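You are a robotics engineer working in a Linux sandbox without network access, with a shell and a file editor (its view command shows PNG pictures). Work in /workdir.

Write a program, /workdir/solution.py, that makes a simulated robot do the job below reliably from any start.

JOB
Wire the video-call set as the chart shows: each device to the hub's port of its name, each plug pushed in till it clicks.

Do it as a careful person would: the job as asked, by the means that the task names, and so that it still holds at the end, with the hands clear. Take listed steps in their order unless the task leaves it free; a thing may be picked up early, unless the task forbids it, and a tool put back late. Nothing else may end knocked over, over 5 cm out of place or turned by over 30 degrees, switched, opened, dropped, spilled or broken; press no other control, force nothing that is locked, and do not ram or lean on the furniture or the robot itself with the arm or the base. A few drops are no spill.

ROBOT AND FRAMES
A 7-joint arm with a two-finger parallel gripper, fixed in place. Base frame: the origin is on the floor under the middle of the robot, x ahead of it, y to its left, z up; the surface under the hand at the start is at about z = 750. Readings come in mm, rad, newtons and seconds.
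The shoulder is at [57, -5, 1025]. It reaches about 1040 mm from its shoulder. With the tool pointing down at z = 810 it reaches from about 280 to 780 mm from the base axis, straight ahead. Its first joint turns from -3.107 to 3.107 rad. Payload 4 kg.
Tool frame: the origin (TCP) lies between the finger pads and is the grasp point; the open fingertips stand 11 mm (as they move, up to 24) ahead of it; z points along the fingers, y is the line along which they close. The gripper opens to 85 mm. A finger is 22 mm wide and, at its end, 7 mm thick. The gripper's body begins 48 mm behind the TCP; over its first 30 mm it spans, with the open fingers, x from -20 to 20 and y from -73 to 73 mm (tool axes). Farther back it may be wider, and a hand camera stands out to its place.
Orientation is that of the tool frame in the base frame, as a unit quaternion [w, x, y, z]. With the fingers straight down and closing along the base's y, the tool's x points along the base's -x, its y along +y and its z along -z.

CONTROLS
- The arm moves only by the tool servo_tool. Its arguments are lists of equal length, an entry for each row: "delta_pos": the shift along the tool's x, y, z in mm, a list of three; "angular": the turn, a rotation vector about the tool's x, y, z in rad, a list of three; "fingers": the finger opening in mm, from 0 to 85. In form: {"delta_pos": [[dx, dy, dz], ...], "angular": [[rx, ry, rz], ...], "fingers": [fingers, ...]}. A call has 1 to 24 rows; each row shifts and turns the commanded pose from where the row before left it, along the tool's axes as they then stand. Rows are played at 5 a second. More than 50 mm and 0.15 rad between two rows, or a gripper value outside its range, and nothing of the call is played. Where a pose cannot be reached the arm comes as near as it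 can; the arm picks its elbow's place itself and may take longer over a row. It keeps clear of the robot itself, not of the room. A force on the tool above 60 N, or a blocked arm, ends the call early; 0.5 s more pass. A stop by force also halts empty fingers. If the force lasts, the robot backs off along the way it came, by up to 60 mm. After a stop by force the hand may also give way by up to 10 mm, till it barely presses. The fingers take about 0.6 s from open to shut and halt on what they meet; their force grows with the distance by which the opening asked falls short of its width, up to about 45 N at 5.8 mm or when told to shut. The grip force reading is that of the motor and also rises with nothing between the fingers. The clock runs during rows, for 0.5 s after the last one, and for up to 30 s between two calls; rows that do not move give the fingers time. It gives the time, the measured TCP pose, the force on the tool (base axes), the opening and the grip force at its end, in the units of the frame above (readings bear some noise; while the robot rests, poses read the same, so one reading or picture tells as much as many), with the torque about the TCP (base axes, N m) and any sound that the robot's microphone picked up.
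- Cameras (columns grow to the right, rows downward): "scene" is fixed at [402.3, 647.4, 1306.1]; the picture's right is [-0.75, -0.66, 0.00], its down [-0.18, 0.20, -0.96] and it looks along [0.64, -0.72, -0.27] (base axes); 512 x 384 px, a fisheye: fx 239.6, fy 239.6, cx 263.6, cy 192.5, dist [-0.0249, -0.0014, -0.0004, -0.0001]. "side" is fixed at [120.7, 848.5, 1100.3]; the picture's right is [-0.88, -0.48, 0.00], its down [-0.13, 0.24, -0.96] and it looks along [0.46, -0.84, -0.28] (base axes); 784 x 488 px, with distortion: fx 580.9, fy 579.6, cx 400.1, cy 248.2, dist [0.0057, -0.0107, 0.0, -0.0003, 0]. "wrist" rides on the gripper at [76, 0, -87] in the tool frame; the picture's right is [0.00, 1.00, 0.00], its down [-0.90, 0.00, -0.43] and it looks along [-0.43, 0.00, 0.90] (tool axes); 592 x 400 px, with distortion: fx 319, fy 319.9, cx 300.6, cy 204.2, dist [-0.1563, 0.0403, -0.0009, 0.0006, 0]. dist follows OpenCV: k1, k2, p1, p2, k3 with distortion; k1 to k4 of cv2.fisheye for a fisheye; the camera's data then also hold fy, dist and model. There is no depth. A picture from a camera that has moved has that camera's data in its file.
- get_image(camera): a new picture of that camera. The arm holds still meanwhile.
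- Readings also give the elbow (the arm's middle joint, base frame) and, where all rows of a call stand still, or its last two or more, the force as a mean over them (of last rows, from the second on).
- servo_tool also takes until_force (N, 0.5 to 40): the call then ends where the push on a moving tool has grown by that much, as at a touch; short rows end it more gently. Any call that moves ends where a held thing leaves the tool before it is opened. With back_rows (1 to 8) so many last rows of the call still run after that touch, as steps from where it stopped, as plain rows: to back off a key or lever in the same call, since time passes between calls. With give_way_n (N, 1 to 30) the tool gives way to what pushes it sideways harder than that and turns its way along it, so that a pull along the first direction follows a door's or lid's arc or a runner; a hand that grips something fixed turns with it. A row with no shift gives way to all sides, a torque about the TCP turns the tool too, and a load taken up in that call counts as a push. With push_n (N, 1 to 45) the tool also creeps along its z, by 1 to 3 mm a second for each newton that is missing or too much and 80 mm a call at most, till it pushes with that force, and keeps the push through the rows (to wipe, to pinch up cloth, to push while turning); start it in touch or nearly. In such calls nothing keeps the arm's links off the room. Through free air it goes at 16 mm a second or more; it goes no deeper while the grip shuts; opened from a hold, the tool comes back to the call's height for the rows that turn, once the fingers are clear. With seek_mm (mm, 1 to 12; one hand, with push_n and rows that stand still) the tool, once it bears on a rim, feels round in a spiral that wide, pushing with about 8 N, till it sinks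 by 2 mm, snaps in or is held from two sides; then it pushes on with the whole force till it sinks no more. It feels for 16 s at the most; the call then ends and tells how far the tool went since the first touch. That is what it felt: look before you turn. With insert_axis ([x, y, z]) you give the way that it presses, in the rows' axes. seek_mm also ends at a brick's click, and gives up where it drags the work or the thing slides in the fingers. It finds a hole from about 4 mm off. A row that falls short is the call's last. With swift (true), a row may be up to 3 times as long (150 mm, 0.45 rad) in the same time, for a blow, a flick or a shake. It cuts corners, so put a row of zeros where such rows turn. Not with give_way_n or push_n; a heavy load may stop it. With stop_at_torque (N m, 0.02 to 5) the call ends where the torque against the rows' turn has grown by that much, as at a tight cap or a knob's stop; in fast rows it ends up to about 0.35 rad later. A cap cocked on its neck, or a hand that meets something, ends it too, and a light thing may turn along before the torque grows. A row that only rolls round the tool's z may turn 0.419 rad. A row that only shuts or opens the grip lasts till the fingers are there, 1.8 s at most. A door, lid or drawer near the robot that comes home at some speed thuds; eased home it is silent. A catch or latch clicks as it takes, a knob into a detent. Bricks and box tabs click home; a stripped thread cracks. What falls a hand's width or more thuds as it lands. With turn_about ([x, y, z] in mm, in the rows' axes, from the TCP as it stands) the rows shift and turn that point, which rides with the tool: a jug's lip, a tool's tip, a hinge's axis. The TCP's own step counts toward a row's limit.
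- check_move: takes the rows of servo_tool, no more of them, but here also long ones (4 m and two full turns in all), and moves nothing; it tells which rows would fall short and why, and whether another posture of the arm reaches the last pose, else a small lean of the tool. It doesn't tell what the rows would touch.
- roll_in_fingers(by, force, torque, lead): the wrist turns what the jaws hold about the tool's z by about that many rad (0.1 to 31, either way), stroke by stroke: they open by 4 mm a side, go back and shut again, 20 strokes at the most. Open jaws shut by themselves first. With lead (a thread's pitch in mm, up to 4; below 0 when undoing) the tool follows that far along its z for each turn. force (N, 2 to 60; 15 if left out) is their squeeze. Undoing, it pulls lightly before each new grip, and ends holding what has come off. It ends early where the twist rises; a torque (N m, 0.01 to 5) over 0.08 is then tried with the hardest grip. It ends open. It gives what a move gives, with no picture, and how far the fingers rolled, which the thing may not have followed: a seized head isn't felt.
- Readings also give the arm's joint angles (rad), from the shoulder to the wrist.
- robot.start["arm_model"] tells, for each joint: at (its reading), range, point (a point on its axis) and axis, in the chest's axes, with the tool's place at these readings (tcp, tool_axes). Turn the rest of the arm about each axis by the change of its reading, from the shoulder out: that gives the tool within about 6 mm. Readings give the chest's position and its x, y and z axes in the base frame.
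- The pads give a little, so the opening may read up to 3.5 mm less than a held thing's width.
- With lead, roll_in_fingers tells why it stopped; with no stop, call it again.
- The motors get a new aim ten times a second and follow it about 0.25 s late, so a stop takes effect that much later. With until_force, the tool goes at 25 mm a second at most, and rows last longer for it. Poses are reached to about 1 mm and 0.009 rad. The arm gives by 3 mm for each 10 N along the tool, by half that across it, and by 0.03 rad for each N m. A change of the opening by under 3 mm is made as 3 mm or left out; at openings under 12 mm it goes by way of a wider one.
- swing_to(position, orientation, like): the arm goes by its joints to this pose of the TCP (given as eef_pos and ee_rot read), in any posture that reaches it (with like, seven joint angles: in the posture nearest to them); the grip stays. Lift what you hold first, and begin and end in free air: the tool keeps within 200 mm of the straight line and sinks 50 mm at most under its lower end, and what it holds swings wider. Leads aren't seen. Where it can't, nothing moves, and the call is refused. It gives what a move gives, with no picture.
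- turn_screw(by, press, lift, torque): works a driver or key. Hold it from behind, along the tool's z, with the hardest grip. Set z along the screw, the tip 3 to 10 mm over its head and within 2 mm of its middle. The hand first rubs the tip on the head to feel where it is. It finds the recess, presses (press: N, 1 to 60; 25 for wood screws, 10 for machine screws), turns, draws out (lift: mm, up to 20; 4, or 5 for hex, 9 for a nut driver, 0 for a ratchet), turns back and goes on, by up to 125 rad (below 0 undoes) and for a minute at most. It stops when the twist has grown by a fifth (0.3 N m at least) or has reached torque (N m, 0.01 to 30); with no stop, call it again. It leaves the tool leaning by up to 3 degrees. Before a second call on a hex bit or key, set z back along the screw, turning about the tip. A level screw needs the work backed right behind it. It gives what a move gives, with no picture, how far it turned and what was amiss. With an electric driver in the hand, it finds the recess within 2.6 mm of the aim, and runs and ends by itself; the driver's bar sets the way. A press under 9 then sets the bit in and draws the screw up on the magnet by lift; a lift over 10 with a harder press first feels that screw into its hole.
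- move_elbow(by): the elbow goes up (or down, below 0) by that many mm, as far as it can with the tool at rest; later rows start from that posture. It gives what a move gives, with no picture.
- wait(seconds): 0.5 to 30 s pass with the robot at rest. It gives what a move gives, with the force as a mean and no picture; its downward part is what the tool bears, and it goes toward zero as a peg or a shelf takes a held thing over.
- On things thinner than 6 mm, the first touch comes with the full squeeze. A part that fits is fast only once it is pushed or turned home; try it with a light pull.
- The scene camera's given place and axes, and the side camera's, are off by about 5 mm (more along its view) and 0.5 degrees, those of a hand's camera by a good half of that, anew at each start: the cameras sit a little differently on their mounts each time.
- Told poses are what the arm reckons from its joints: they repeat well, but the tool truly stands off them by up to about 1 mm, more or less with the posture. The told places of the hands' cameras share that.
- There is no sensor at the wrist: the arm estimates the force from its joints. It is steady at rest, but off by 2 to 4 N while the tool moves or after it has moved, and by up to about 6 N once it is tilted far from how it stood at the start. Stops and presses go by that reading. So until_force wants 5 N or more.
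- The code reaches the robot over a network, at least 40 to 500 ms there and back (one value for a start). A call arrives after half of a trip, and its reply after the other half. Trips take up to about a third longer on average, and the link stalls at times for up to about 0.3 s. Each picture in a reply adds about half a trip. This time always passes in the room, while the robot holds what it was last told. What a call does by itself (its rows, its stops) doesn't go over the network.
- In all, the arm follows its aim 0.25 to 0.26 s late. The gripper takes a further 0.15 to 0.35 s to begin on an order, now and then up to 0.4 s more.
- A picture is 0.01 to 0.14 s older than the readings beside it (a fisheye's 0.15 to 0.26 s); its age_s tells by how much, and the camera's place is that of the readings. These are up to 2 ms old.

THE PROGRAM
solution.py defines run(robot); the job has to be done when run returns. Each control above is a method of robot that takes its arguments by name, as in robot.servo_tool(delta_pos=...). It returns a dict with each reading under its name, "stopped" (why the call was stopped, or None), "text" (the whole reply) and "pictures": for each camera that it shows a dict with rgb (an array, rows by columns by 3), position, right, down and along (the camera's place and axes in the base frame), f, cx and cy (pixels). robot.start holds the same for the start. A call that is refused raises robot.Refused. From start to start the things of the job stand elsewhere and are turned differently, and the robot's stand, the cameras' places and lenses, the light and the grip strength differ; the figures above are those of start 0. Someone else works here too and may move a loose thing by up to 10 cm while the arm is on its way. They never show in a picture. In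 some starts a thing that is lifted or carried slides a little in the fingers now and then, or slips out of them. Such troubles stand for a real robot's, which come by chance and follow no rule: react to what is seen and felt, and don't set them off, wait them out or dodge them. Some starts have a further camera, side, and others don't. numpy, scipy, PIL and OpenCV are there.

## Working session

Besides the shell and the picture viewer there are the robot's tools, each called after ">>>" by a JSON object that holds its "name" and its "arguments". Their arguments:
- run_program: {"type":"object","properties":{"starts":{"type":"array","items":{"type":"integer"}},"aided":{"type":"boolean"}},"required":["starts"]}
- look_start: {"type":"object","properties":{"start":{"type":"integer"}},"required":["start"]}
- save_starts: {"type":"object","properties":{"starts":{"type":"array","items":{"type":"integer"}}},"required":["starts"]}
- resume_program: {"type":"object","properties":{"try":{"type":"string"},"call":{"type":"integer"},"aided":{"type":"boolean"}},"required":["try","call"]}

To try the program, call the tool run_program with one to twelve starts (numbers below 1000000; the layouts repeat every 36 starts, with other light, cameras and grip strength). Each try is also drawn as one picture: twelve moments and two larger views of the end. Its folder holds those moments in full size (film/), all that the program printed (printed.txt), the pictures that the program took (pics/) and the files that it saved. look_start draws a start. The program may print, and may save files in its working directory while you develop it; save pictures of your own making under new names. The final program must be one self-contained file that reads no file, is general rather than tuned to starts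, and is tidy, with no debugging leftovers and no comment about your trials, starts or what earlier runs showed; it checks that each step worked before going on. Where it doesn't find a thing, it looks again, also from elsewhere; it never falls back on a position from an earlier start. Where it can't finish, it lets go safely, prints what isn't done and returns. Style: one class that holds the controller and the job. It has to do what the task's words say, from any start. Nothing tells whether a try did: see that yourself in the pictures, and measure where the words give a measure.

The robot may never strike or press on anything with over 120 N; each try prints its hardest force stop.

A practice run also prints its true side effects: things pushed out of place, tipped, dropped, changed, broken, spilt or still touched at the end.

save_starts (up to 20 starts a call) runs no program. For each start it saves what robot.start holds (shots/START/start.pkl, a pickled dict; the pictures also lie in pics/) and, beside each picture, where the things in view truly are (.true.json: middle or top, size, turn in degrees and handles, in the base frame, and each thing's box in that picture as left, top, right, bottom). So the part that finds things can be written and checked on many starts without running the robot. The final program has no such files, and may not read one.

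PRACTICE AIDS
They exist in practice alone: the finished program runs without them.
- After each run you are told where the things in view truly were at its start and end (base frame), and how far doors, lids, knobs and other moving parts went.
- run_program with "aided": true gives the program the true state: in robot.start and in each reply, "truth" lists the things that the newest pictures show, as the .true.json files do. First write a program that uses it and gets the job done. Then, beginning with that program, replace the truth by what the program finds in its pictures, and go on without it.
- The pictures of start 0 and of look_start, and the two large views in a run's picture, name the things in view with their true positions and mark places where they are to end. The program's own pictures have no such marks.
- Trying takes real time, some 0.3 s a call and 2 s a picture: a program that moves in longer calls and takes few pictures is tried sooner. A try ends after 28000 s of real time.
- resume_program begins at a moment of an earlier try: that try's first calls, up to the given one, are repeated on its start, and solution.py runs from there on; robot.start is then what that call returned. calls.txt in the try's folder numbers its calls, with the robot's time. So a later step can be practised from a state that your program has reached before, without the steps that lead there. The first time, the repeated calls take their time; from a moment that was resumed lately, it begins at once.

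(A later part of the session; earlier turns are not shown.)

```bash
cd /workdir && cat src/i_plan.py src/e_plug.py src/c_rail.py
```

```text
    # ------------------------------------------------------------------------------------ planning
    def survey(self, places):
        """Looks at the table from above these places and finds the leads that aren't done."""
        self.fingers, views = OPEN, []
        if carry(np.linalg.inv(self.rail), self.aim[:3, 3])[1] > 0:
            places = places[::-1]
        for y in places:
            target = carry(self.rail, (-145, y, -PORT_HEIGHT))
            pose = self.passable(self.eye_at(target, 380, tilt=0.25, above=0.14))
            rise = max(0, pose[2, 3] - 100 - self.aim[2, 3])
            self.travel(self.passable(shifted(self.aim, (0, 0, rise))), pose)
            views.append(self.look())
        self.note("joints", self.reading["joint angles"])
        self.unwind()
        return self.read_scene(views)

    def read_scene(self, views):
        maps, seen = top_view(views, self.rail)
        maps["white"][(overhang(PLAN) > -3) & (maps["white"] < 0.55)] = 0
        fixed = np.zeros(seen.shape, np.float32)
        for port in self.home:
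            cv2.polylines(fixed, [cells([(0, port), (-42, port)])], False, 1.0, 16)
        plugs = [plug for plug in find_plugs(maps) if plug.at[0] < -22 or abs(plug.yaw) > 0.6]
        leads = [lead for colour in KINDS for lead in
                 self.leads_of(colour, [plug for plug in plugs if plug.colour == colour], maps, views)]
        self.note("scene", [(l.colour, [(p.at.round().tolist(), round(p.yaw, 1), round(p.score, 1)) for p in l.plugs], len(l.cable), [r[0] for r in l.rows], l.anchor) for l in leads])
        return Record(maps=maps, seen=seen, fixed=fixed, leads=leads)

    def leads_of(self, colour, plugs, maps, views):
        """Joins the loose plugs of one colour to each other, or to the ends that are home."""
        rows = [row for row in CHART if row[1] == colour]
        free = [row for row in rows if self.home.isdisjoint(row[2:])]
        begun = [Record(row=row, port=port, at=self.seen_at(views, (-40, port, 0))) for row in rows
                 for port in row[2:] if port in self.home and not self.home.issuperset(row[2:])]
        loose, single, leads = plugs[:2 * len(free) + len(begun)], [], []
        while loose:
            plug = loose.pop(0)
            others = loose + [other for other, _ in single]
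            cable, end = trace(maps, plug, [rear(other) for other in others] + [one.at for one in begun])
            if end is None:
                single.append((plug, cable))
            elif end < len(others):
                loose = [other for other in loose if other is not others[end]]
                single = [entry for entry in single if entry[0] is not others[end]]
                leads.append(make_lead([plug, others[end]], cable, free))
            else:
                socket = begun.pop(end - len(others))
                leads.append(make_lead([plug], cable, [socket.row], socket.port))
        for socket in begun:
            found = hidden_plug(maps, colour, socket.at)
            near = [entry for entry in single if found and np.linalg.norm(entry[0].at - found[0].at) < 30]
            if single and not free:
                near = single
            if near or found:
                plug, cable = near[0] if near else found
                single = [entry for entry in single if entry[0] is not plug]
                leads.append(make_lead([plug], cable, [socket.row], socket.port))
        return leads + [make_lead([plug], cable, free) for plug, cable in single]

    def seen_at(self, views, point):
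        """Where a raised point of the rail's frame shows in the top view."""
        eye = min((carry(np.linalg.inv(self.rail), view.pose[:3, 3]) for view in views),
                  key=lambda eye: abs(eye[1] - point[1]))
        return (eye + (point - eye) * (eye[2] + PORT_HEIGHT - 4) / (eye[2] - point[2]))[:2]

    def repeats(self, places):
        """How often the fingers have been at each of these places to no avail."""
        return sum((np.linalg.norm(places - place, axis=-1) < 12).astype(float) for place in self.spent)

    def pluggable(self, scene, plug, port):
        """The tool's tilt if this plug can go from where it lies into the port, or None."""
        if abs(plug.yaw) < 1.6 and overhang(plug.at) < -15 and lies_free(scene, plug):
            return self.grasp_tilt(plug, port)
        return None

    def second_plug_steps(self, scene, lead):
        """Ways to go on with a lead that has one end home."""
        row, (plug,) = lead.rows[0], lead.plugs
        port = sum(row[2:]) - lead.anchor
        tilt = self.pluggable(scene, plug, port)
        if tilt is not None:
            yield Step(0.0, "plug", lead, row, lambda: self.plug_in(plug, port, tilt))
        yield from self.tug_steps(scene, lead, row, 1.0, port)

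    def tug_steps(self, scene, lead, row, cost, port=None):
        """A way to lay a lead's first plug in a free place, by the cable just behind it."""
        plug, room = lead.plugs[0], room_round(scene, lead)
        indices = [i for i in range(3, min(len(lead.cable) - 2, 44))
                   if overhang(lead.cable[i]) < 100 and pinch_is_free(scene, lead, i)]
        spots = patch(np.arange(-210.0, -69, 10), np.arange(-400.0, 401, 10))
        for index in sorted(indices, key=lambda i: i + 4 * self.repeats(lead.cable[i]))[:16:5]:
            at, along = cable_frame(lead.cable, index)
            behind = 5 * index + RELIEF + plug.kind.length / 2
            way = 0 if port is None else np.sign(port - lead.anchor)
            options = []
            for yaw in (0.0, -0.45, 0.45) if port is None else way * np.array([0.5, 0.8, 1.1]):
                grips, apart = spots - behind * unit(yaw), np.linalg.norm(spots - plug.at, axis=1)
                rating = (crowding(room, plug.kind, spots, yaw) + apart / 200 + 5 * (apart < 25)
                          + np.maximum(overhang(grips) + 15, 0) / 10 + self.repeats(grips))
                if port is None:
                    rating += abs(yaw) + np.maximum(np.abs(spots[:, 1]) - 300, 0) / 100
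                else:
                    pull = np.linalg.norm(grips - [-90, lead.anchor], axis=1) + 5 * index
                    side = (spots[:, 1] - lead.anchor) * way
                    rating += 9 * (pull > CABLE - 90) + np.abs(side - 40 - 100 * abs(yaw)) / 80
                options += [(rating[k], grips[k], spots[k], yaw) for k in np.argsort(rating)[:8]]
            start, lift = float(wrapped(along + np.pi)), 35 + 2.5 * index
            for rating, grip, spot, yaw in sorted(options, key=lambda option: option[0]):
                poses = self.cable_moves(along, [
                    (at, start, 0), (at + 25 * unit(along), start, lift), (grip + 35 * unit(yaw), yaw, lift),
                    (grip + 10 * unit(yaw), yaw, 15), (grip, yaw, 7)])
                landed = Record(at=spot, yaw=yaw, kind=plug.kind)
                if poses is not None and (port is None or self.grasp_tilt(landed, port) is not None):
                    yield Step(cost + rating, "tug", lead, row,
                               lambda: self.shift_lead(lead, index, poses, 3, grip), (index, spot, yaw))
                    return

    def first_plug_steps(self, scene, lead, row):
        """Ways to plug in one end of a loose lead from where it lies."""
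        plugs, ports = sorted(lead.plugs, key=lambda plug: plug.at[1]), sorted(row[2:])
        for k in (0, 1) if len(plugs) == 2 else ():
            plug, other, port = plugs[k], plugs[1 - k], ports[k]
            strain = first_plug_strain(other.at, port, ports[1 - k])
            tilt = self.pluggable(scene, plug, port) if strain < 2.5 and abs(other.yaw) < 1.2 else None
            if tilt is not None:
                cost = 2 + strain + 1.5 * (self.pluggable(scene, other, ports[1 - k]) is None)
                yield Step(cost, "plug", lead, row, lambda a=plug, b=port, c=tilt: self.plug_in(a, b, c))

    def carry_steps(self, scene, lead, row):
        """A way to lift a loose lead by its middle and lay it down before its ports."""
        kind, ports, whole = lead.plugs[0].kind, sorted(row[2:]), len(lead.plugs) == 2
        middle = (len(lead.cable) - 1) / 2 if whole else CABLE / 10
        indices = [i for i in range(int(middle) - 12, min(int(middle) + 14, len(lead.cable) - 3))
                   if pinch_is_free(scene, lead, i)]
        indices.sort(key=lambda i: abs(i - middle) + 1.5 * self.repeats(lead.cable[i]))
        centre = np.mean([lead.cable[0], lead.cable[min(int(2 * middle), len(lead.cable) - 1)]], 0)
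        if np.linalg.norm(centre - lead.cable[0]) > 60 and not whole:
            centre = lead.cable[0]
        centre = centre + 25 * np.mean([unit(plug.yaw) for plug in lead.plugs], 0)
        covered = any(plug.at[0] > -190 and min(other[2:]) - 20 < plug.at[1] < max(other[2:]) + 20
                      for plug in lead.plugs for other in CHART if self.home.issuperset(other[2:]))
        room = room_round(scene, lead)
        spots = patch(np.arange(-175.0, -69, 7.5), np.arange(-390.0, 391, 7.5))
        for index in indices[:16:4]:
            at, along = cable_frame(lead.cable, index)
            facing = max(wrapped(along + np.array([1, -1]) * np.pi / 2),
                         key=lambda yaw: unit(yaw) @ (lead.cable.mean(0) - at))
            longer = 5 * (index - middle) * np.sign(np.sin(along - facing))
            options = []
            for yaw in (0.0, -0.3, 0.3):
                right, left = np.moveaxis(placed(np.array([(longer, -29), (-longer, 29)]), spots, yaw), 1, 0)
                rating = (crowding(room, kind, right, yaw) + crowding(room, kind, left, yaw) + 2 * abs(yaw)
                          + np.minimum(first_plug_strain(left, *ports), first_plug_strain(right, *ports[::-1]))
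                          + np.abs(spots[:, 0] + 105) / 150 + 3 * (np.linalg.norm(spots - centre, axis=1) < 25)
                          + self.repeats(spots))
                options += [(rating[k], spots[k], yaw, (right[k], left[k])) for k in np.argsort(rating)[:25]]
            for rating, spot, yaw, landed in sorted(options, key=lambda option: option[0]):
                if any(self.grasp_tilt(Record(at=place, yaw=yaw, kind=kind), port) is None
                       for place, port in zip(landed, ports)):
                    continue
                stations, pause = carry_stations(at, facing, centre, covered, spot, yaw, abs(longer))
                poses = self.cable_moves(along, stations)
                if poses is not None:
                    yield Step(3.5 + rating + abs(longer) / 25 + 2 * (not whole), "carry", lead, row,
                               lambda: self.shift_lead(lead, index, poses, pause, spot), (longer, spot, yaw, covered))
                    return
                break

    def steps(self, scene, only):
        """All the ways to get on with the job from what the survey shows."""
        for lead in scene.leads:
            rows = [row for row in lead.rows if only in (None, row)]
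            if lead.anchor is not None and rows:
                yield from self.second_plug_steps(scene, lead)
            elif rows:
                others = [other for other in scene.leads if other is not lead]
                burden = sum(2.0 * np.clip(lies_over(scene.maps, other, lead) + 0.7, 0, 1.5)
                             for other in others if touches(other, lead))
                for row in rows:
                    low, high = sorted(row[2:])
                    buried = sum(0.3 * (low < plug.at[1] < high) for other in others for plug in other.plugs)
                    extra = burden + buried + abs(row[3]) / 150
                    for step in (*self.first_plug_steps(scene, lead, row), *self.carry_steps(scene, lead, row)):
                        yield step._replace(cost=step.cost + extra)
                if only is None:
                    yield from self.tug_steps(scene, lead, None, 10.0 + burden)

    def advance(self, row):
        """Looks and takes the best step. Gives the chart's row if its lead is still to be finished."""
        scene = self.survey([-345, -115, 115, 345] if row is None else [np.mean(row[2:])])
        steps = [step._replace(cost=step.cost + 1.5 * self.tried[step.name, step.lead.colour])
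                 for step in self.steps(scene, row)]
        steps.sort(key=lambda step: step.cost)
        self.note("steps", [(round(float(s.cost), 1), s.name, s.lead.colour, s.row and s.row[0]) for s in steps[:7]], steps and steps[0].info)
        if not steps or (row is not None and steps[0].cost > 8):
            raise Setback("there is no good way to go on from this view")
        step = steps[0]
        self.tried[step.name, step.lead.colour] += 1
        step.take()
        return None if step.row is None or self.home.issuperset(step.row[2:]) else step.row

    def withdraw(self):
        """Puts down what the hand holds and takes the hand off the table."""
        self.aim = self.tool()
        try:
            if self.way_back and self.fingers == 0 and self.reading["finger_gap"] > 0.1:
                self.travel(*self.way_back, step=20)
        except Setback:
            self.aim = self.tool()
        self.way_back = []
        if self.fingers == 0:
            self.grip(max(self.reading["finger_gap"] + 12, 16))
        self.aim = self.tool()
        self.play([self.aim @ frame((0, 0, -50))], step=25)

    def wire(self, row=None):
        checked = False
        for _ in range(90):
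            if checked:
                break
            self.checkpoint(row)
            try:
                if len(self.home) < len(PORTS):
                    row = self.advance(row)
                else:
                    checked = self.check_plugs()
            except Setback as trouble:
                self.note("SETBACK", trouble)
                self.withdraw()
                row = None

# ------------------------------------------------------------------------ seeing a plug close by
def plug_corners(kind):
    """The corners of a plug's body, which has rounded long edges and tapers at its rear."""
    quarter = np.radians([0, 30, 60, 90])
    ring = np.concatenate([(np.array([kind.width, kind.height]) / 2 - kind.corner
                            + kind.corner * unit(quarter)) * signs
                           for signs in ((1, 1), (1, -1), (-1, 1), (-1, -1))])
    half = kind.length / 2
    return np.concatenate([np.c_[np.full(len(ring), x), ring * scale] for x, scale in
                           ((half, 0.94), (half - 0.7, 1.0), (3 - half, 1.0), (-half, 0.8))])


def plug_edges(view, image, kind, pose, reach):
    """Points on a plug's outline (its frame), their outward directions and the pixels found."""
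    corners = plug_corners(kind)
    pixels = project(view, carry(pose, corners))
    hull = cv2.convexHull(pixels.astype(np.float32), returnPoints=False)[:, 0]
    points, normals = [], []
    for a, b in zip(hull, np.roll(hull, -1)):
        side = pixels[b] - pixels[a]
        count = int(np.linalg.norm(side) / 2.5)
        normal = side[::-1] * [1, -1] / (np.linalg.norm(side) + 1e-9)
        normal *= np.sign(normal @ (pixels[a] - pixels.mean(0)))
        points += [corners[a] + (corners[b] - corners[a]) * (k + 0.5) / count for k in range(count)]
        normals += [normal] * count
    points, normals = np.reshape(points, (-1, 3)), np.reshape(normals, (-1, 2))
    pixels = project(view, carry(pose, points))
    offset, slope = find_edges(image, pixels, normals, reach)
    pixels = pixels + normals * offset[:, None]
    inside, outside = (sample(image, pixels + way * normals, 0.0) for way in (-3.0, 3.0))
    keep = (slope > 0.025) & (inside > 0.2) & (outside < 0.65 * inside)
    return Record(points=points[keep], normal=normals[keep], pixels=pixels[keep], of=len(points))


def fit_plug(views, colour, pose, spread, reaches=(9, 5, 3, 2)):
    """A plug's pose as the views show it, and the share of its outline that agrees in each."""
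    images = [view.hues[colour] for view in views]

    def misfits(step):
        return [np.sum((project(view, carry(pose @ nudge(step), edges.points)) - edges.pixels)
                       * edges.normal, 1) for view, edges in zip(views, found)]

    step = np.zeros(6)
    for reach in reaches:
        found = [plug_edges(view, image, KINDS[colour], pose @ nudge(step), reach)
                 for view, image in zip(views, images)]
        step = solve(lambda s: np.concatenate(misfits(s)), step, np.asarray(spread), reach / 3)
    shares = [np.sum(np.abs(misfit) < 1.2) / max(edges.of, 1) for misfit, edges in zip(misfits(step), found)]
    return pose @ nudge(step), shares

# ------------------------------------------------------------------------------ seeing the rail
def spot_rail(view):
    """The rail's rough pose, from the row of light plates, and how clearly they stand out."""
    xs, ys = np.arange(450.0, 860.0, 1.5), np.arange(-650.0, 850.0, 2.0)
    grid = np.stack(np.meshgrid(xs, ys, [TABLE + PORT_HEIGHT], indexing="ij"), -1)[:, :, 0]
    light = np.log(view.grey + 8)

    def at(y, z):
        return sample(light, project(view, grid + [0, y, z]))

    plate = np.min([at(y, z) for y in (-11, 11) for z in (-5, 0, 5)], 0)
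    around = np.max([at(-21, 0), at(21, 0), at(-9, -16), at(9, -16)], 0)
    likeness = np.clip(np.nan_to_num(plate - around), 0, 0.5)
    best = (0.0, None)
    for yaw in np.radians(np.arange(-12, 12.1, 0.5)):
        score = sum(np.roll(likeness, (round(y * np.sin(yaw) / 1.5), round(-y * np.cos(yaw) / 2)),
                            (0, 1)) for y in PORTS)
        i, j = np.unravel_index(np.argmax(score), score.shape)
        if score[i, j] > best[0]:
            best = (score[i, j], frame(grid[i, j], yaw))
    return best[1], best[0]


def plate_edges(view, rail, reach):
    """Points on the plates' rims (rail frame), their outward directions and the pixels found."""
    w, h = PLATE
    rim = [((0, s * w, z), (0, s, 0)) for s in (-1, 1) for z in np.linspace(-h + 3, h - 3, 6)]
    rim += [((0, y, s * h), (0, 0, s)) for s in (-1, 1) for y in np.linspace(-w + 3, w - 3, 8)]
    points = np.array([np.add(point, (0, y, 0)) for y in PORTS for point, _ in rim])
    out = np.array([way for _ in PORTS for _, way in rim], float)
    pixels = project(view, carry(rail, points))
    along = project(view, carry(rail, points + np.cross(out, (1, 0, 0)))) - pixels
    normal = along[:, ::-1] * [1, -1] / (np.linalg.norm(along, axis=1, keepdims=True) + 1e-9)
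    growth = np.sum((project(view, carry(rail, points + out)) - pixels) * normal, 1)
    normal *= np.sign(growth)[:, None]
    offset, slope = find_edges(view.grey, pixels, normal, reach)
    level = np.nan_to_num(sample(view.grey, pixels), nan=1e6)
    keep = (slope > 0.08 * level) & (np.abs(growth) > 0.35) & (sample(view.free, pixels, 0) > 0.99)
    return Record(points=points[keep], normal=normal[keep],
                  pixels=(pixels + normal * offset[:, None])[keep])


def plate_misfit(view, edges, rail, pose=None):
    off = project(view, carry(rail, edges.points), pose) - edges.pixels
    return np.sum(off * edges.normal, 1) + view.bloom


def fit_rail(view, rail, spread, reaches=(4, 2.5, 1.5), pivot=np.eye(4)):
    """The rail's pose as one view shows it, and the number of rim points that agree."""
    def moved(step):
        return rail @ pivot @ nudge(step) @ np.linalg.inv(pivot)

    step = np.zeros(6)
    for reach in reaches:
        edges = plate_edges(view, moved(step), reach)
        step = solve(lambda s: plate_misfit(view, edges, moved(s)), step, spread, reach / 4)
    return moved(step), int(np.sum(np.abs(plate_misfit(view, edges, moved(step))) < 0.7))
```

```bash
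cd /workdir && cat tmp/dev.py tmp/full.py tmp/t1.py tmp/res.sh tmp/brief.sh tmp/off.py mk.sh tmp/stats.py
```

```text
import pickle, os, traceback
np.set_printoptions(suppress=True, linewidth=200, legacy="1.25")
class Counted:
    def __init__(self, robot, calls=0):
        self.inner, self.calls, self.start, self.Refused = robot, calls, robot.start, robot.Refused
    def __getattr__(self, name):
        def call(**kw):
            self.calls += 1
            return getattr(self.inner, name)(**kw)
        return call

class Dev(WiringJob):
    limit = 36
    def note(self, *a):
        with open("log.txt", "a") as f:
            print(f"[{self.reading['clock']:.0f} #{self.robot.calls}]", *a, file=f)
    def checkpoint(self, row=None):
        state = {k: v for k, v in self.__dict__.items() if k not in ("robot", "reading")}
        state["reading"] = {k: v for k, v in self.reading.items() if k != "pictures"}
        state["row"] = row
        pickle.dump(state, open(f"ck_{self.robot.calls}.pkl", "wb"))
        self.note("checkpoint", sorted(self.home))
        self.rounds = getattr(self, "rounds", 0) + 1
        if self.rounds > self.limit:
            raise RuntimeError("too many rounds")
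    @classmethod
    def resume(cls, robot, run, call):
        j = cls.__new__(cls)
        j.__dict__.update(pickle.load(open(f"/workdir/runs/{run}/ck_{call}.pkl", "rb")))
        j.robot = Counted(robot, call)
        return j
    def command(self, control, **kw):
        super().command(control, **kw)
        r = self.reading
        if r["stopped"] or "out of reach" in r["text"]:
            txt = " / ".join(l for l in r["text"].split("\n") if not l.startswith(("clock", "ee_rot", "chest", "moment", "elbow")))
            if "until_force" not in kw or "reach" in r["text"]:
                self.note("   STOP", repr(r["stopped"]), txt[:520])
    def overview(self, *ys):
        vs = []
        self.fingers = OPEN
        for y in ys:
            self.travel(self.eye_at(carry(self.rail, (-145, y, -37)), 380, 0, 0.45, above=0.18)); vs.append(self.look())
        maps, _ = top_view(vs, self.rail)
        return maps, find_plugs(maps)
    def look(self):
        v = super().look()
        self.shots = getattr(self, "shots", 0) + 1
        self.note("   (pic", self.shots, ")") if False else None
        return v
    def read_scene(self, views):
        scene = super().read_scene(views)
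        COL = dict(red=(0,0,255),blue=(255,120,0),green=(0,200,0),yellow=(0,220,255),white=(255,255,255))
        im = np.clip(sum(scene.maps[c][::-1,::-1,None]*np.array(COL[c])*0.9 for c in scene.maps)+scene.fixed[::-1,::-1,None]*60,0,255).astype(np.uint8).copy()
        px = lambda p: np.round(np.stack([PLAN_Y[-1]-p[...,1],PLAN_X[-1]-p[...,0]],-1)).astype(np.int32)
        for l in scene.leads:
            cv2.polylines(im,[px(l.cable)],False,(255,0,255),1)
            for p in l.plugs:
                cv2.arrowedLine(im,tuple(px(p.at)),tuple(px(p.at+30*unit(p.yaw))),(255,0,255) if lies_free(scene,p) else (0,0,0),2)
        cv2.imwrite(f"plan_{self.robot.calls:04d}.png", im[:390,130:1130])
        return scene

def run(robot):
    j = Dev(Counted(robot))
    try:
        j.find_rail(); j.calibrate()
        j.wire()
    except Exception:
        j.note(traceback.format_exc()); print(traceback.format_exc()[-200:])
    print("home", len(j.home), "rounds", getattr(j, "rounds", 0), "setbacks", open("log.txt").read().count("SETBACK"))

def run(robot):
    j = Dev.resume(robot, "017_start11", 98)
    j.reading = robot.start; j.aim = j.tool()
    colour, port = "green", -185.
    kind = KINDS[colour]
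    for tilt in (0.6, 0.8):
        out, rail = j.seat(colour, port)
        tool = hand((0, 0, 0), tilt=tilt)
        grasp = shifted(tool, np.array([-kind.length / 2 - 2.5, 0, 1.0]) - carry(tool, (11, 0, FINGERTIP)))
        pose = j.before_port(port, kind, kind.tip - out, rail) @ grasp
        j.note("tilt", tilt, "slack", j.slack(pose))
        if j.slack(pose) < -8: continue
        j.fingers = 16.
        j.move(shifted(pose, (-10, 0, 35)), step=15, rest=1)
        for _ in range(5):
            tool = j.tool(); fore = tool[:3, 3] - j.hand_length * tool[:3, 2] - j.reading["elbow"]
            hinge = np.cross(fore, tool[:3, 2]); share = abs(hinge @ tool[:3, 1]) / np.linalg.norm(hinge)
            j.note("elbow", j.reading["elbow"], round(share, 2), round(abs(fore @ tool[:3, 1]) / np.linalg.norm(fore), 2), between(j.aim, tool).round(3))
            if share < 0.75: break
            j.command("move_elbow", by=-30)
        j.move(pose, step=15, rest=2, within=1.0)
        j.note("elbow", j.reading["elbow"])
        idle = j.force(); j.grip(0); j.look()
        j.note("gap", j.reading["finger_gap"], j.reading["joint angles"])
        start = j.aim = j.tool(); ahead = np.zeros(3); q0 = np.array(j.reading["joint angles"])
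        for k in range(10):
            f = j.force() - idle
            if -f[0] > 48: break
            ahead += [4, 0.12 * f[1], 0.12 * f[2] + 0.18 * 4]
            ran = j.play([shifted(start, ahead)], step=3, rest=2)
            if k > 4: j.note("  ", ahead.round(1), (j.tool()[:3, 3] - start[:3, 3]).round(1), "F", (j.force() - idle).round(1), "rot", between(start, j.tool())[3:].round(3), "dq", (j.reading["joint angles"] - q0).round(3), j.reading["finger_gap"], j.heard)
            if not ran: break
        j.look()
        j.play([shifted(j.tool(), (-2, 0, 0))], step=8, rest=1)
        j.grip(16); j.aim = j.tool()
        j.move(j.before_port(port, kind, kind.tip) @ plug_grasp(kind, 0.6) @ frame((0, 0, -45)), rest=1)
    j.seat(colour, port)
#!/bin/bash
# res.sh run call rounds : build a solution that goes on from a checkpoint
cd /workdir
cat > tmp/res.py <<EOT

def run(robot):
    j = Dev.resume(robot, "$1", $2)
    j.rounds, j.limit = 0, $3
    try:
        j.wire(j.row)
    except Exception as e:
        j.note(traceback.format_exc()); print(repr(e))
    print("home", len(j.home), "rounds", j.rounds, "setbacks", open("log.txt").read().count("SETBACK"))
EOT
./mk.sh tmp/dev.py tmp/res.py
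#!/bin/bash
# brief.sh run [from] [to]
grep -E "steps|SETBACK|joints|pinched|Error|Refused" /workdir/runs/$1/log.txt | sed -E "s/array//g; s/\), \(/ | /g; s/'//g" | cut -c1-${2:-170}
import sys,glob,json,pickle,re
sys.path.insert(0,'/workdir'); sys.path.insert(0,'/workdir/tmp')
import numpy as np, cv2
import main as M
from main import *
from mont import mont
np.set_printoptions(precision=3,suppress=True,linewidth=200)
def pic(f):
    p=json.load(open(f[:-4]+'.json')); p['rgb']=cv2.imread(f)[...,::-1].copy(); return p
def job(run):
    s=int(re.search(r'start(\d+)',run).group(1))%36
    return WiringJob(Record(start=pickle.load(open(f'/workdir/shots/{s}/start.pkl','rb'))))
def files(run): return sorted(glob.glob(f'/workdir/runs/{run}/pics/*wrist.png'))
def bgr(v,g=1.): return np.clip(v.rgb[...,::-1]*g,0,255).astype(np.uint8).copy()
import os
def calibrated(r,first=None):
    """job with calibration from a run's pictures (cached)"""
    j=job(r);c=f'/workdir/runs/{r}/calib.pkl'
    if os.path.exists(c):
        j.mount,j.rail,j.bloom=pickle.load(open(c,'rb'))[:3];return j
    fs=files(r)
    k=first if first is not None else (2 if r.startswith('012') else 3)
    v=j.view_of(pic(fs[k-1]),85);rough,_=spot_rail(v);j.rail,_=fit_rail(v,rough,LOOSE_RAIL)
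    j.fit_mount([j.view_of(pic(f),85) for f in fs[k:k+7]])
    pickle.dump((j.mount,j.rail,j.bloom),open(c,'wb'));return j
RUNS=['012_start10','012_start24','012_start30']+['013_start%d'%s for s in (4,5,14,17,20,23,25,33)]
COL=dict(red=(0,0,255),blue=(255,120,0),green=(0,200,0),yellow=(0,220,255),white=(255,255,255))
def px(p): 
    p=np.asarray(p); return np.round(np.stack([PLAN_Y[-1]-p[...,1],PLAN_X[-1]-p[...,0]],-1)).astype(np.int32)
def planimg(maps):
    return np.clip(sum(maps[c][::-1,::-1,None]*np.array(COL[c])*0.6 for c in maps),0,255).astype(np.uint8).copy()

WiringJob.note=lambda self,*a: print(*a)

def callpic(run,call):
    """file of the picture taken by this call"""
    calls=[int(l.split()[0]) for l in open(f'/workdir/runs/{run}/calls.txt') if 'get_image' in l]
    fs=[f for f in files(run) if not f.endswith('000_wrist.png')]
    return fs[max(k for k,c in enumerate(calls) if c<=call)]
def ck(run,call=None):
    """job restored from the last checkpoint at or before this call"""
    cs=sorted(int(re.search(r'ck_(\d+)',f).group(1)) for f in glob.glob(f'/workdir/runs/{run}/ck_*.pkl'))
    c=max(k for k in cs if call is None or k<=call)
    j=WiringJob.__new__(WiringJob); j.__dict__.update(pickle.load(open(f'/workdir/runs/{run}/ck_{c}.pkl','rb'))); return j
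def show(run,calls,cols=3,scale=1.0,out='/workdir/tmp/a.png'):
    mont([callpic(run,c) for c in calls],cols,out,scale,calls)
def plans(run,calls=None,cols=3,scale=0.62,out='/workdir/tmp/a.png'):
    fs=sorted(glob.glob(f'/workdir/runs/{run}/plan_*.png'))
    if calls is not None: fs=[f for f in fs if calls[0]<=int(f[-8:-4])<=calls[1]] if isinstance(calls,tuple) else [f for f in fs if int(f[-8:-4]) in calls]
    mont(fs,cols,out,scale,[int(f[-8:-4]) for f in fs])
#!/bin/bash
# usage: mk.sh tail.py ...
cd /workdir; cat src/[a-z]_*.py > main.py; cat main.py "$@" > solution.py; python3 -m py_compile solution.py
import sys,glob,re,collections,numpy as np
pat=sys.argv[1]
pr=collections.defaultdict(list); F=collections.defaultdict(list); seats=[]; free=[]; steps=collections.Counter()
for f in sorted(glob.glob(f'/workdir/runs/{pat}/log.txt')):
    col=None;n=0;fm=0
    for l in open(f):
        w=l.split()
        if len(w)<3: continue
        if w[2]=='take': col=w[3];n=0;fm=0;fr=None
        if w[2]=='in': 
            m=re.search(r'\] ([\d.]+) free \[([^\]]*)\] ([\d.]+)',l)
            if m: fr=(float(m.group(1)),float(m.group(3)),float(m.group(2).split()[4]))
        if w[2]=='probe': n+=1
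        if w[2]=='push': fm=max(fm,-float(re.search(r'F \[\s*(\S+)',l).group(1)))
        if w[2]=='seat':
            seats.append((float(w[5]),float(w[6])))
            if col: pr[col].append(n);F[col].append(round(fm)); free.append((col,n,fr)); col=None
        if w[2]=='steps':
            m=re.search(r"'(\w+)'",l)
            if m: steps[m.group(1)]+=1
for c in pr: print(c,'probes',sorted(collections.Counter(pr[c]).items()),'force',min(F[c]),int(np.median(F[c])),max(F[c]))
s=np.array(seats); print('seats',len(s),'out',s[:,0].min(),np.percentile(s[:,0],[50,99]),s[:,0].max(),'share min',s[:,1].min(), np.sort(s[:,1])[:6]); print(steps)
print([x for x in free if x[1]>1 or (x[2] and abs(x[2][2])>0.2)])
```

```bash
cd /workdir && for s in 0 4 10 11; do echo "== $s"; grep -E "joints|unw" runs/017_start$s/log.txt | cut -c1-110 | head -24; done; grep -h "range" -A3 -r start0/*.json 2>/dev/null | head -3; python3 -c "
import pickle
s=pickle.load(open('shots/0/start.pkl','rb'));print(s['arm_model'])"
```

```text
== 0
[9 #1] unwound [0.258, 0.035, -0.065, 1.827, 0.117, 0.998, -0.368]
[50 #27] joints [0.773, 0.661, -0.278, 1.03, 0.387, 1.342, -1.047]
[82 #45] joints [-0.553, 0.164, -0.421, 1.792, 0.038, 0.942, 0.126]
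[125 #71] joints [1.033, 0.646, 0.271, 1.047, 0.023, 1.299, -0.834]
[158 #83] joints [0.916, 0.429, 0.251, 1.407, 0.068, 1.127, -0.719]
[188 #101] joints [0.967, 0.426, 0.325, 1.428, 0.031, 1.108, -0.695]
[227 #126] joints [-0.262, 0.323, 0.489, 1.597, -0.356, 1.089, 0.857]
[259 #138] joints [0.232, 0.127, 0.284, 1.822, -0.061, 0.946, 0.077]
[286 #155] joints [0.283, 0.129, 0.339, 1.815, -0.065, 0.958, 0.077]
[328 #180] joints [1.101, 0.653, 0.412, 1.052, -0.072, 1.297, -0.777]
[362 #192] joints [-0.07, 0.185, 0.344, 1.754, -0.19, 0.991, 0.496]
[393 #211] joints [-0.063, 0.182, 0.354, 1.763, -0.194, 0.986, 0.49]
[413 #222] joints [-0.096, 0.178, 0.309, 1.763, -0.178, 0.983, 0.475]
[452 #245] joints [0.49, 0.843, -1.07, 1.014, -2.182, -1.559, 1.815]
[461 #246] unwound [0.45, 0.026, 0.134, 1.836, 0.106, 0.995, -0.356]
[496 #267] joints [0.417, 0.358, -0.332, 1.531, 0.316, 1.101, -0.836]
[519 #278] joints [0.339, 0.37, -0.442, 1.534, 0.361, 1.103, -0.867]
[565 #306] joints [-0.098, 0.353, 0.724, 1.599, -0.447, 1.127, 0.934]
[598 #318] joints [0.853, 0.262, 0.428, 1.665, -0.002, 1.011, -0.454]
[628 #336] joints [0.682, 0.253, 0.197, 1.662, 0.086, 1.011, -0.539]
[648 #347] joints [0.663, 0.253, 0.173, 1.662, 0.093, 1.014, -0.543]
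== 4
[9 #1] unwound [0.264, 0.033, -0.058, 1.826, 0.115, 0.998, -0.372]
[44 #27] joints [0.707, 0.775, -0.929, 1.061, 0.843, 1.534, -1.489]
[72 #45] joints [-1.292, 0.723, -2.037, 2.032, 0.838, 1.351, -0.941]
[105 #69] joints [0.71, 0.766, -0.906, 1.066, 0.824, 1.52, -1.482]
[136 #81] joints [-0.81, -0.126, -0.869, 2.028, -0.096, 0.944, -0.019]
[166 #102] joints [-0.532, -0.103, -0.632, 2.032, -0.051, 0.942, -0.082]
[202 #127] joints [1.086, 0.618, -0.033, 1.082, 0.248, 1.339, -1.161]
[229 #139] joints [0.744, 0.264, -0.209, 1.655, 0.295, 1.094, -1.063]
[255 #157] joints [1.789, 0.934, 1.906, 1.684, 2.239, -1.52, -3.063]
[267 #158] unwound [0.581, 0.024, 0.272, 1.838, 0.098, 0.993, -0.351]
[300 #182] joints [1.147, -0.298, 1.559, 1.929, 0.227, 0.997, 0.342]
== 10
[9 #1] unwound [0.719, 0.019, 0.408, 1.845, 0.101, 0.991, -0.353]
[39 #27] joints [1.15, 0.819, 0.26, 0.716, 0.019, 1.484, -0.981]
[66 #46] joints [1.218, 0.431, 0.52, 1.443, -0.042, 1.131, -0.742]
[98 #71] joints [0.492, 0.134, 1.073, 1.874, -0.297, 1.007, 0.703]
[128 #83] joints [1.403, 0.38, 0.881, 1.609, -0.176, 1.072, -0.517]
[153 #102] joints [1.347, 0.365, 0.789, 1.6, -0.124, 1.073, -0.565]
[184 #126] joints [1.503, -0.305, 1.707, 1.878, 0.291, 0.988, 0.115]
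[214 #145] joints [1.838, -0.311, 1.447, 1.96, 0.468, 1.025, -0.571]
== 11
[8 #1] unwound [0.553, 0.026, 0.246, 1.834, 0.098, 0.998, -0.349]
[45 #27] joints [0.819, 0.935, -0.909, 0.693, -2.201, -1.655, 1.815]
[54 #28] unwound [0.421, 0.031, 0.106, 1.829, 0.103, 0.998, -0.354]
[79 #46] joints [-1.077, 0.159, -1.314, 1.909, 0.251, 0.96, -0.34]
[111 #70] joints [1.173, 0.81, 0.309, 0.737, -0.017, 1.471, -0.969]
[141 #82] joints [0.054, 0.056, -0.26, 1.901, 0.106, 0.948, -0.367]
[164 #100] joints [0.044, 0.059, -0.279, 1.895, 0.117, 0.958, -0.368]
[182 #113] joints [0.92, 0.852, -0.469, 0.703, 0.579, 1.552, -1.211]
[202 #124] joints [-0.489, 0.108, -0.871, 1.885, 0.215, 0.962, -0.471]
[238 #150] joints [1.21, 0.826, 0.429, 0.724, -0.11, 1.485, -0.932]
[270 #162] joints [-0.023, 0.016, 0.079, 1.943, -0.033, 0.935, 0.115]
[296 #181] joints [-0.253, 0.021, -0.15, 1.937, -0.033, 0.934, 0.119]
[312 #192] joints [-0.318, 0.024, -0.22, 1.934, -0.026, 0.934, 0.115]
[345 #215] joints [0.803, 0.951, -0.983, 0.698, -2.14, -1.674, 1.799]
[354 #216] unwound [0.459, 0.026, 0.148, 1.834, 0.099, 0.995, -0.356]
[381 #228] joints [0.965, 0.408, 0.127, 1.435, 0.147, 1.141, -0.902]
[398 #241] joints [0.134, 0.096, 0.654, 1.874, -0.216, 0.983, 0.613]
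[423 #259] joints [1.307, 0.447, 0.651, 1.456, -0.105, 1.129, -0.695]
[485 #304] joints [0.667, 0.178, 1.314, 1.885, -0.368, 1.031, 0.787]
[514 #316] joints [1.595, 0.504, 1.239, 1.613, -0.401, 1.138, -0.318]
[536 #333] joints [1.59, 0.489, 1.225, 1.625, -0.391, 1.119, -0.325]
[574 #361] joints [1.478, -0.29, 1.702, 1.887, 0.269, 0.983, 0.14]
{'at': [-0.56235, 0.42272, -1.15768, 1.49365, 0.38694, 1.47655, 2.54207], 'range': [[-3.05433, 3.05433], [-2.19911, 2.19911], [-3.05433, 3.05433], [0.03491, 2.53073], [-3.05433, 3.05433], [-2.04204, 2.04204], [-3.05433, 3.05433]], 'point': [[60.0, 0.0, -128.4], [57.1, -4.5, 0.0], [126.7, -56.0, 191.9], [196.6, -97.0, 386.1], [364.9, 25.0, 368.9], [451.9, 84.5, 359.0], [451.8, 84.7, 191.5]], 'axis': [[0.0, 0.0, 1.0], [0.5332, 0.846, 0.0], [-0.347, 0.2187, -0.912], [-0.4926, 0.785, 0.3757], [-0.8225, -0.561, 0.0939], [-0.5635, 0.8261, 0.0001], [0.0, -0.0001, 1.0]], 'slides': [False, False, False, False, False, False, False], 'tcp': [451.8, 84.7, 49.5], 'tool_axes': [[-1.0, 0.0008, 0.0], [0.0008, 1.0, 0.0002], [0.0, 0.0001, -1.0]]}
```

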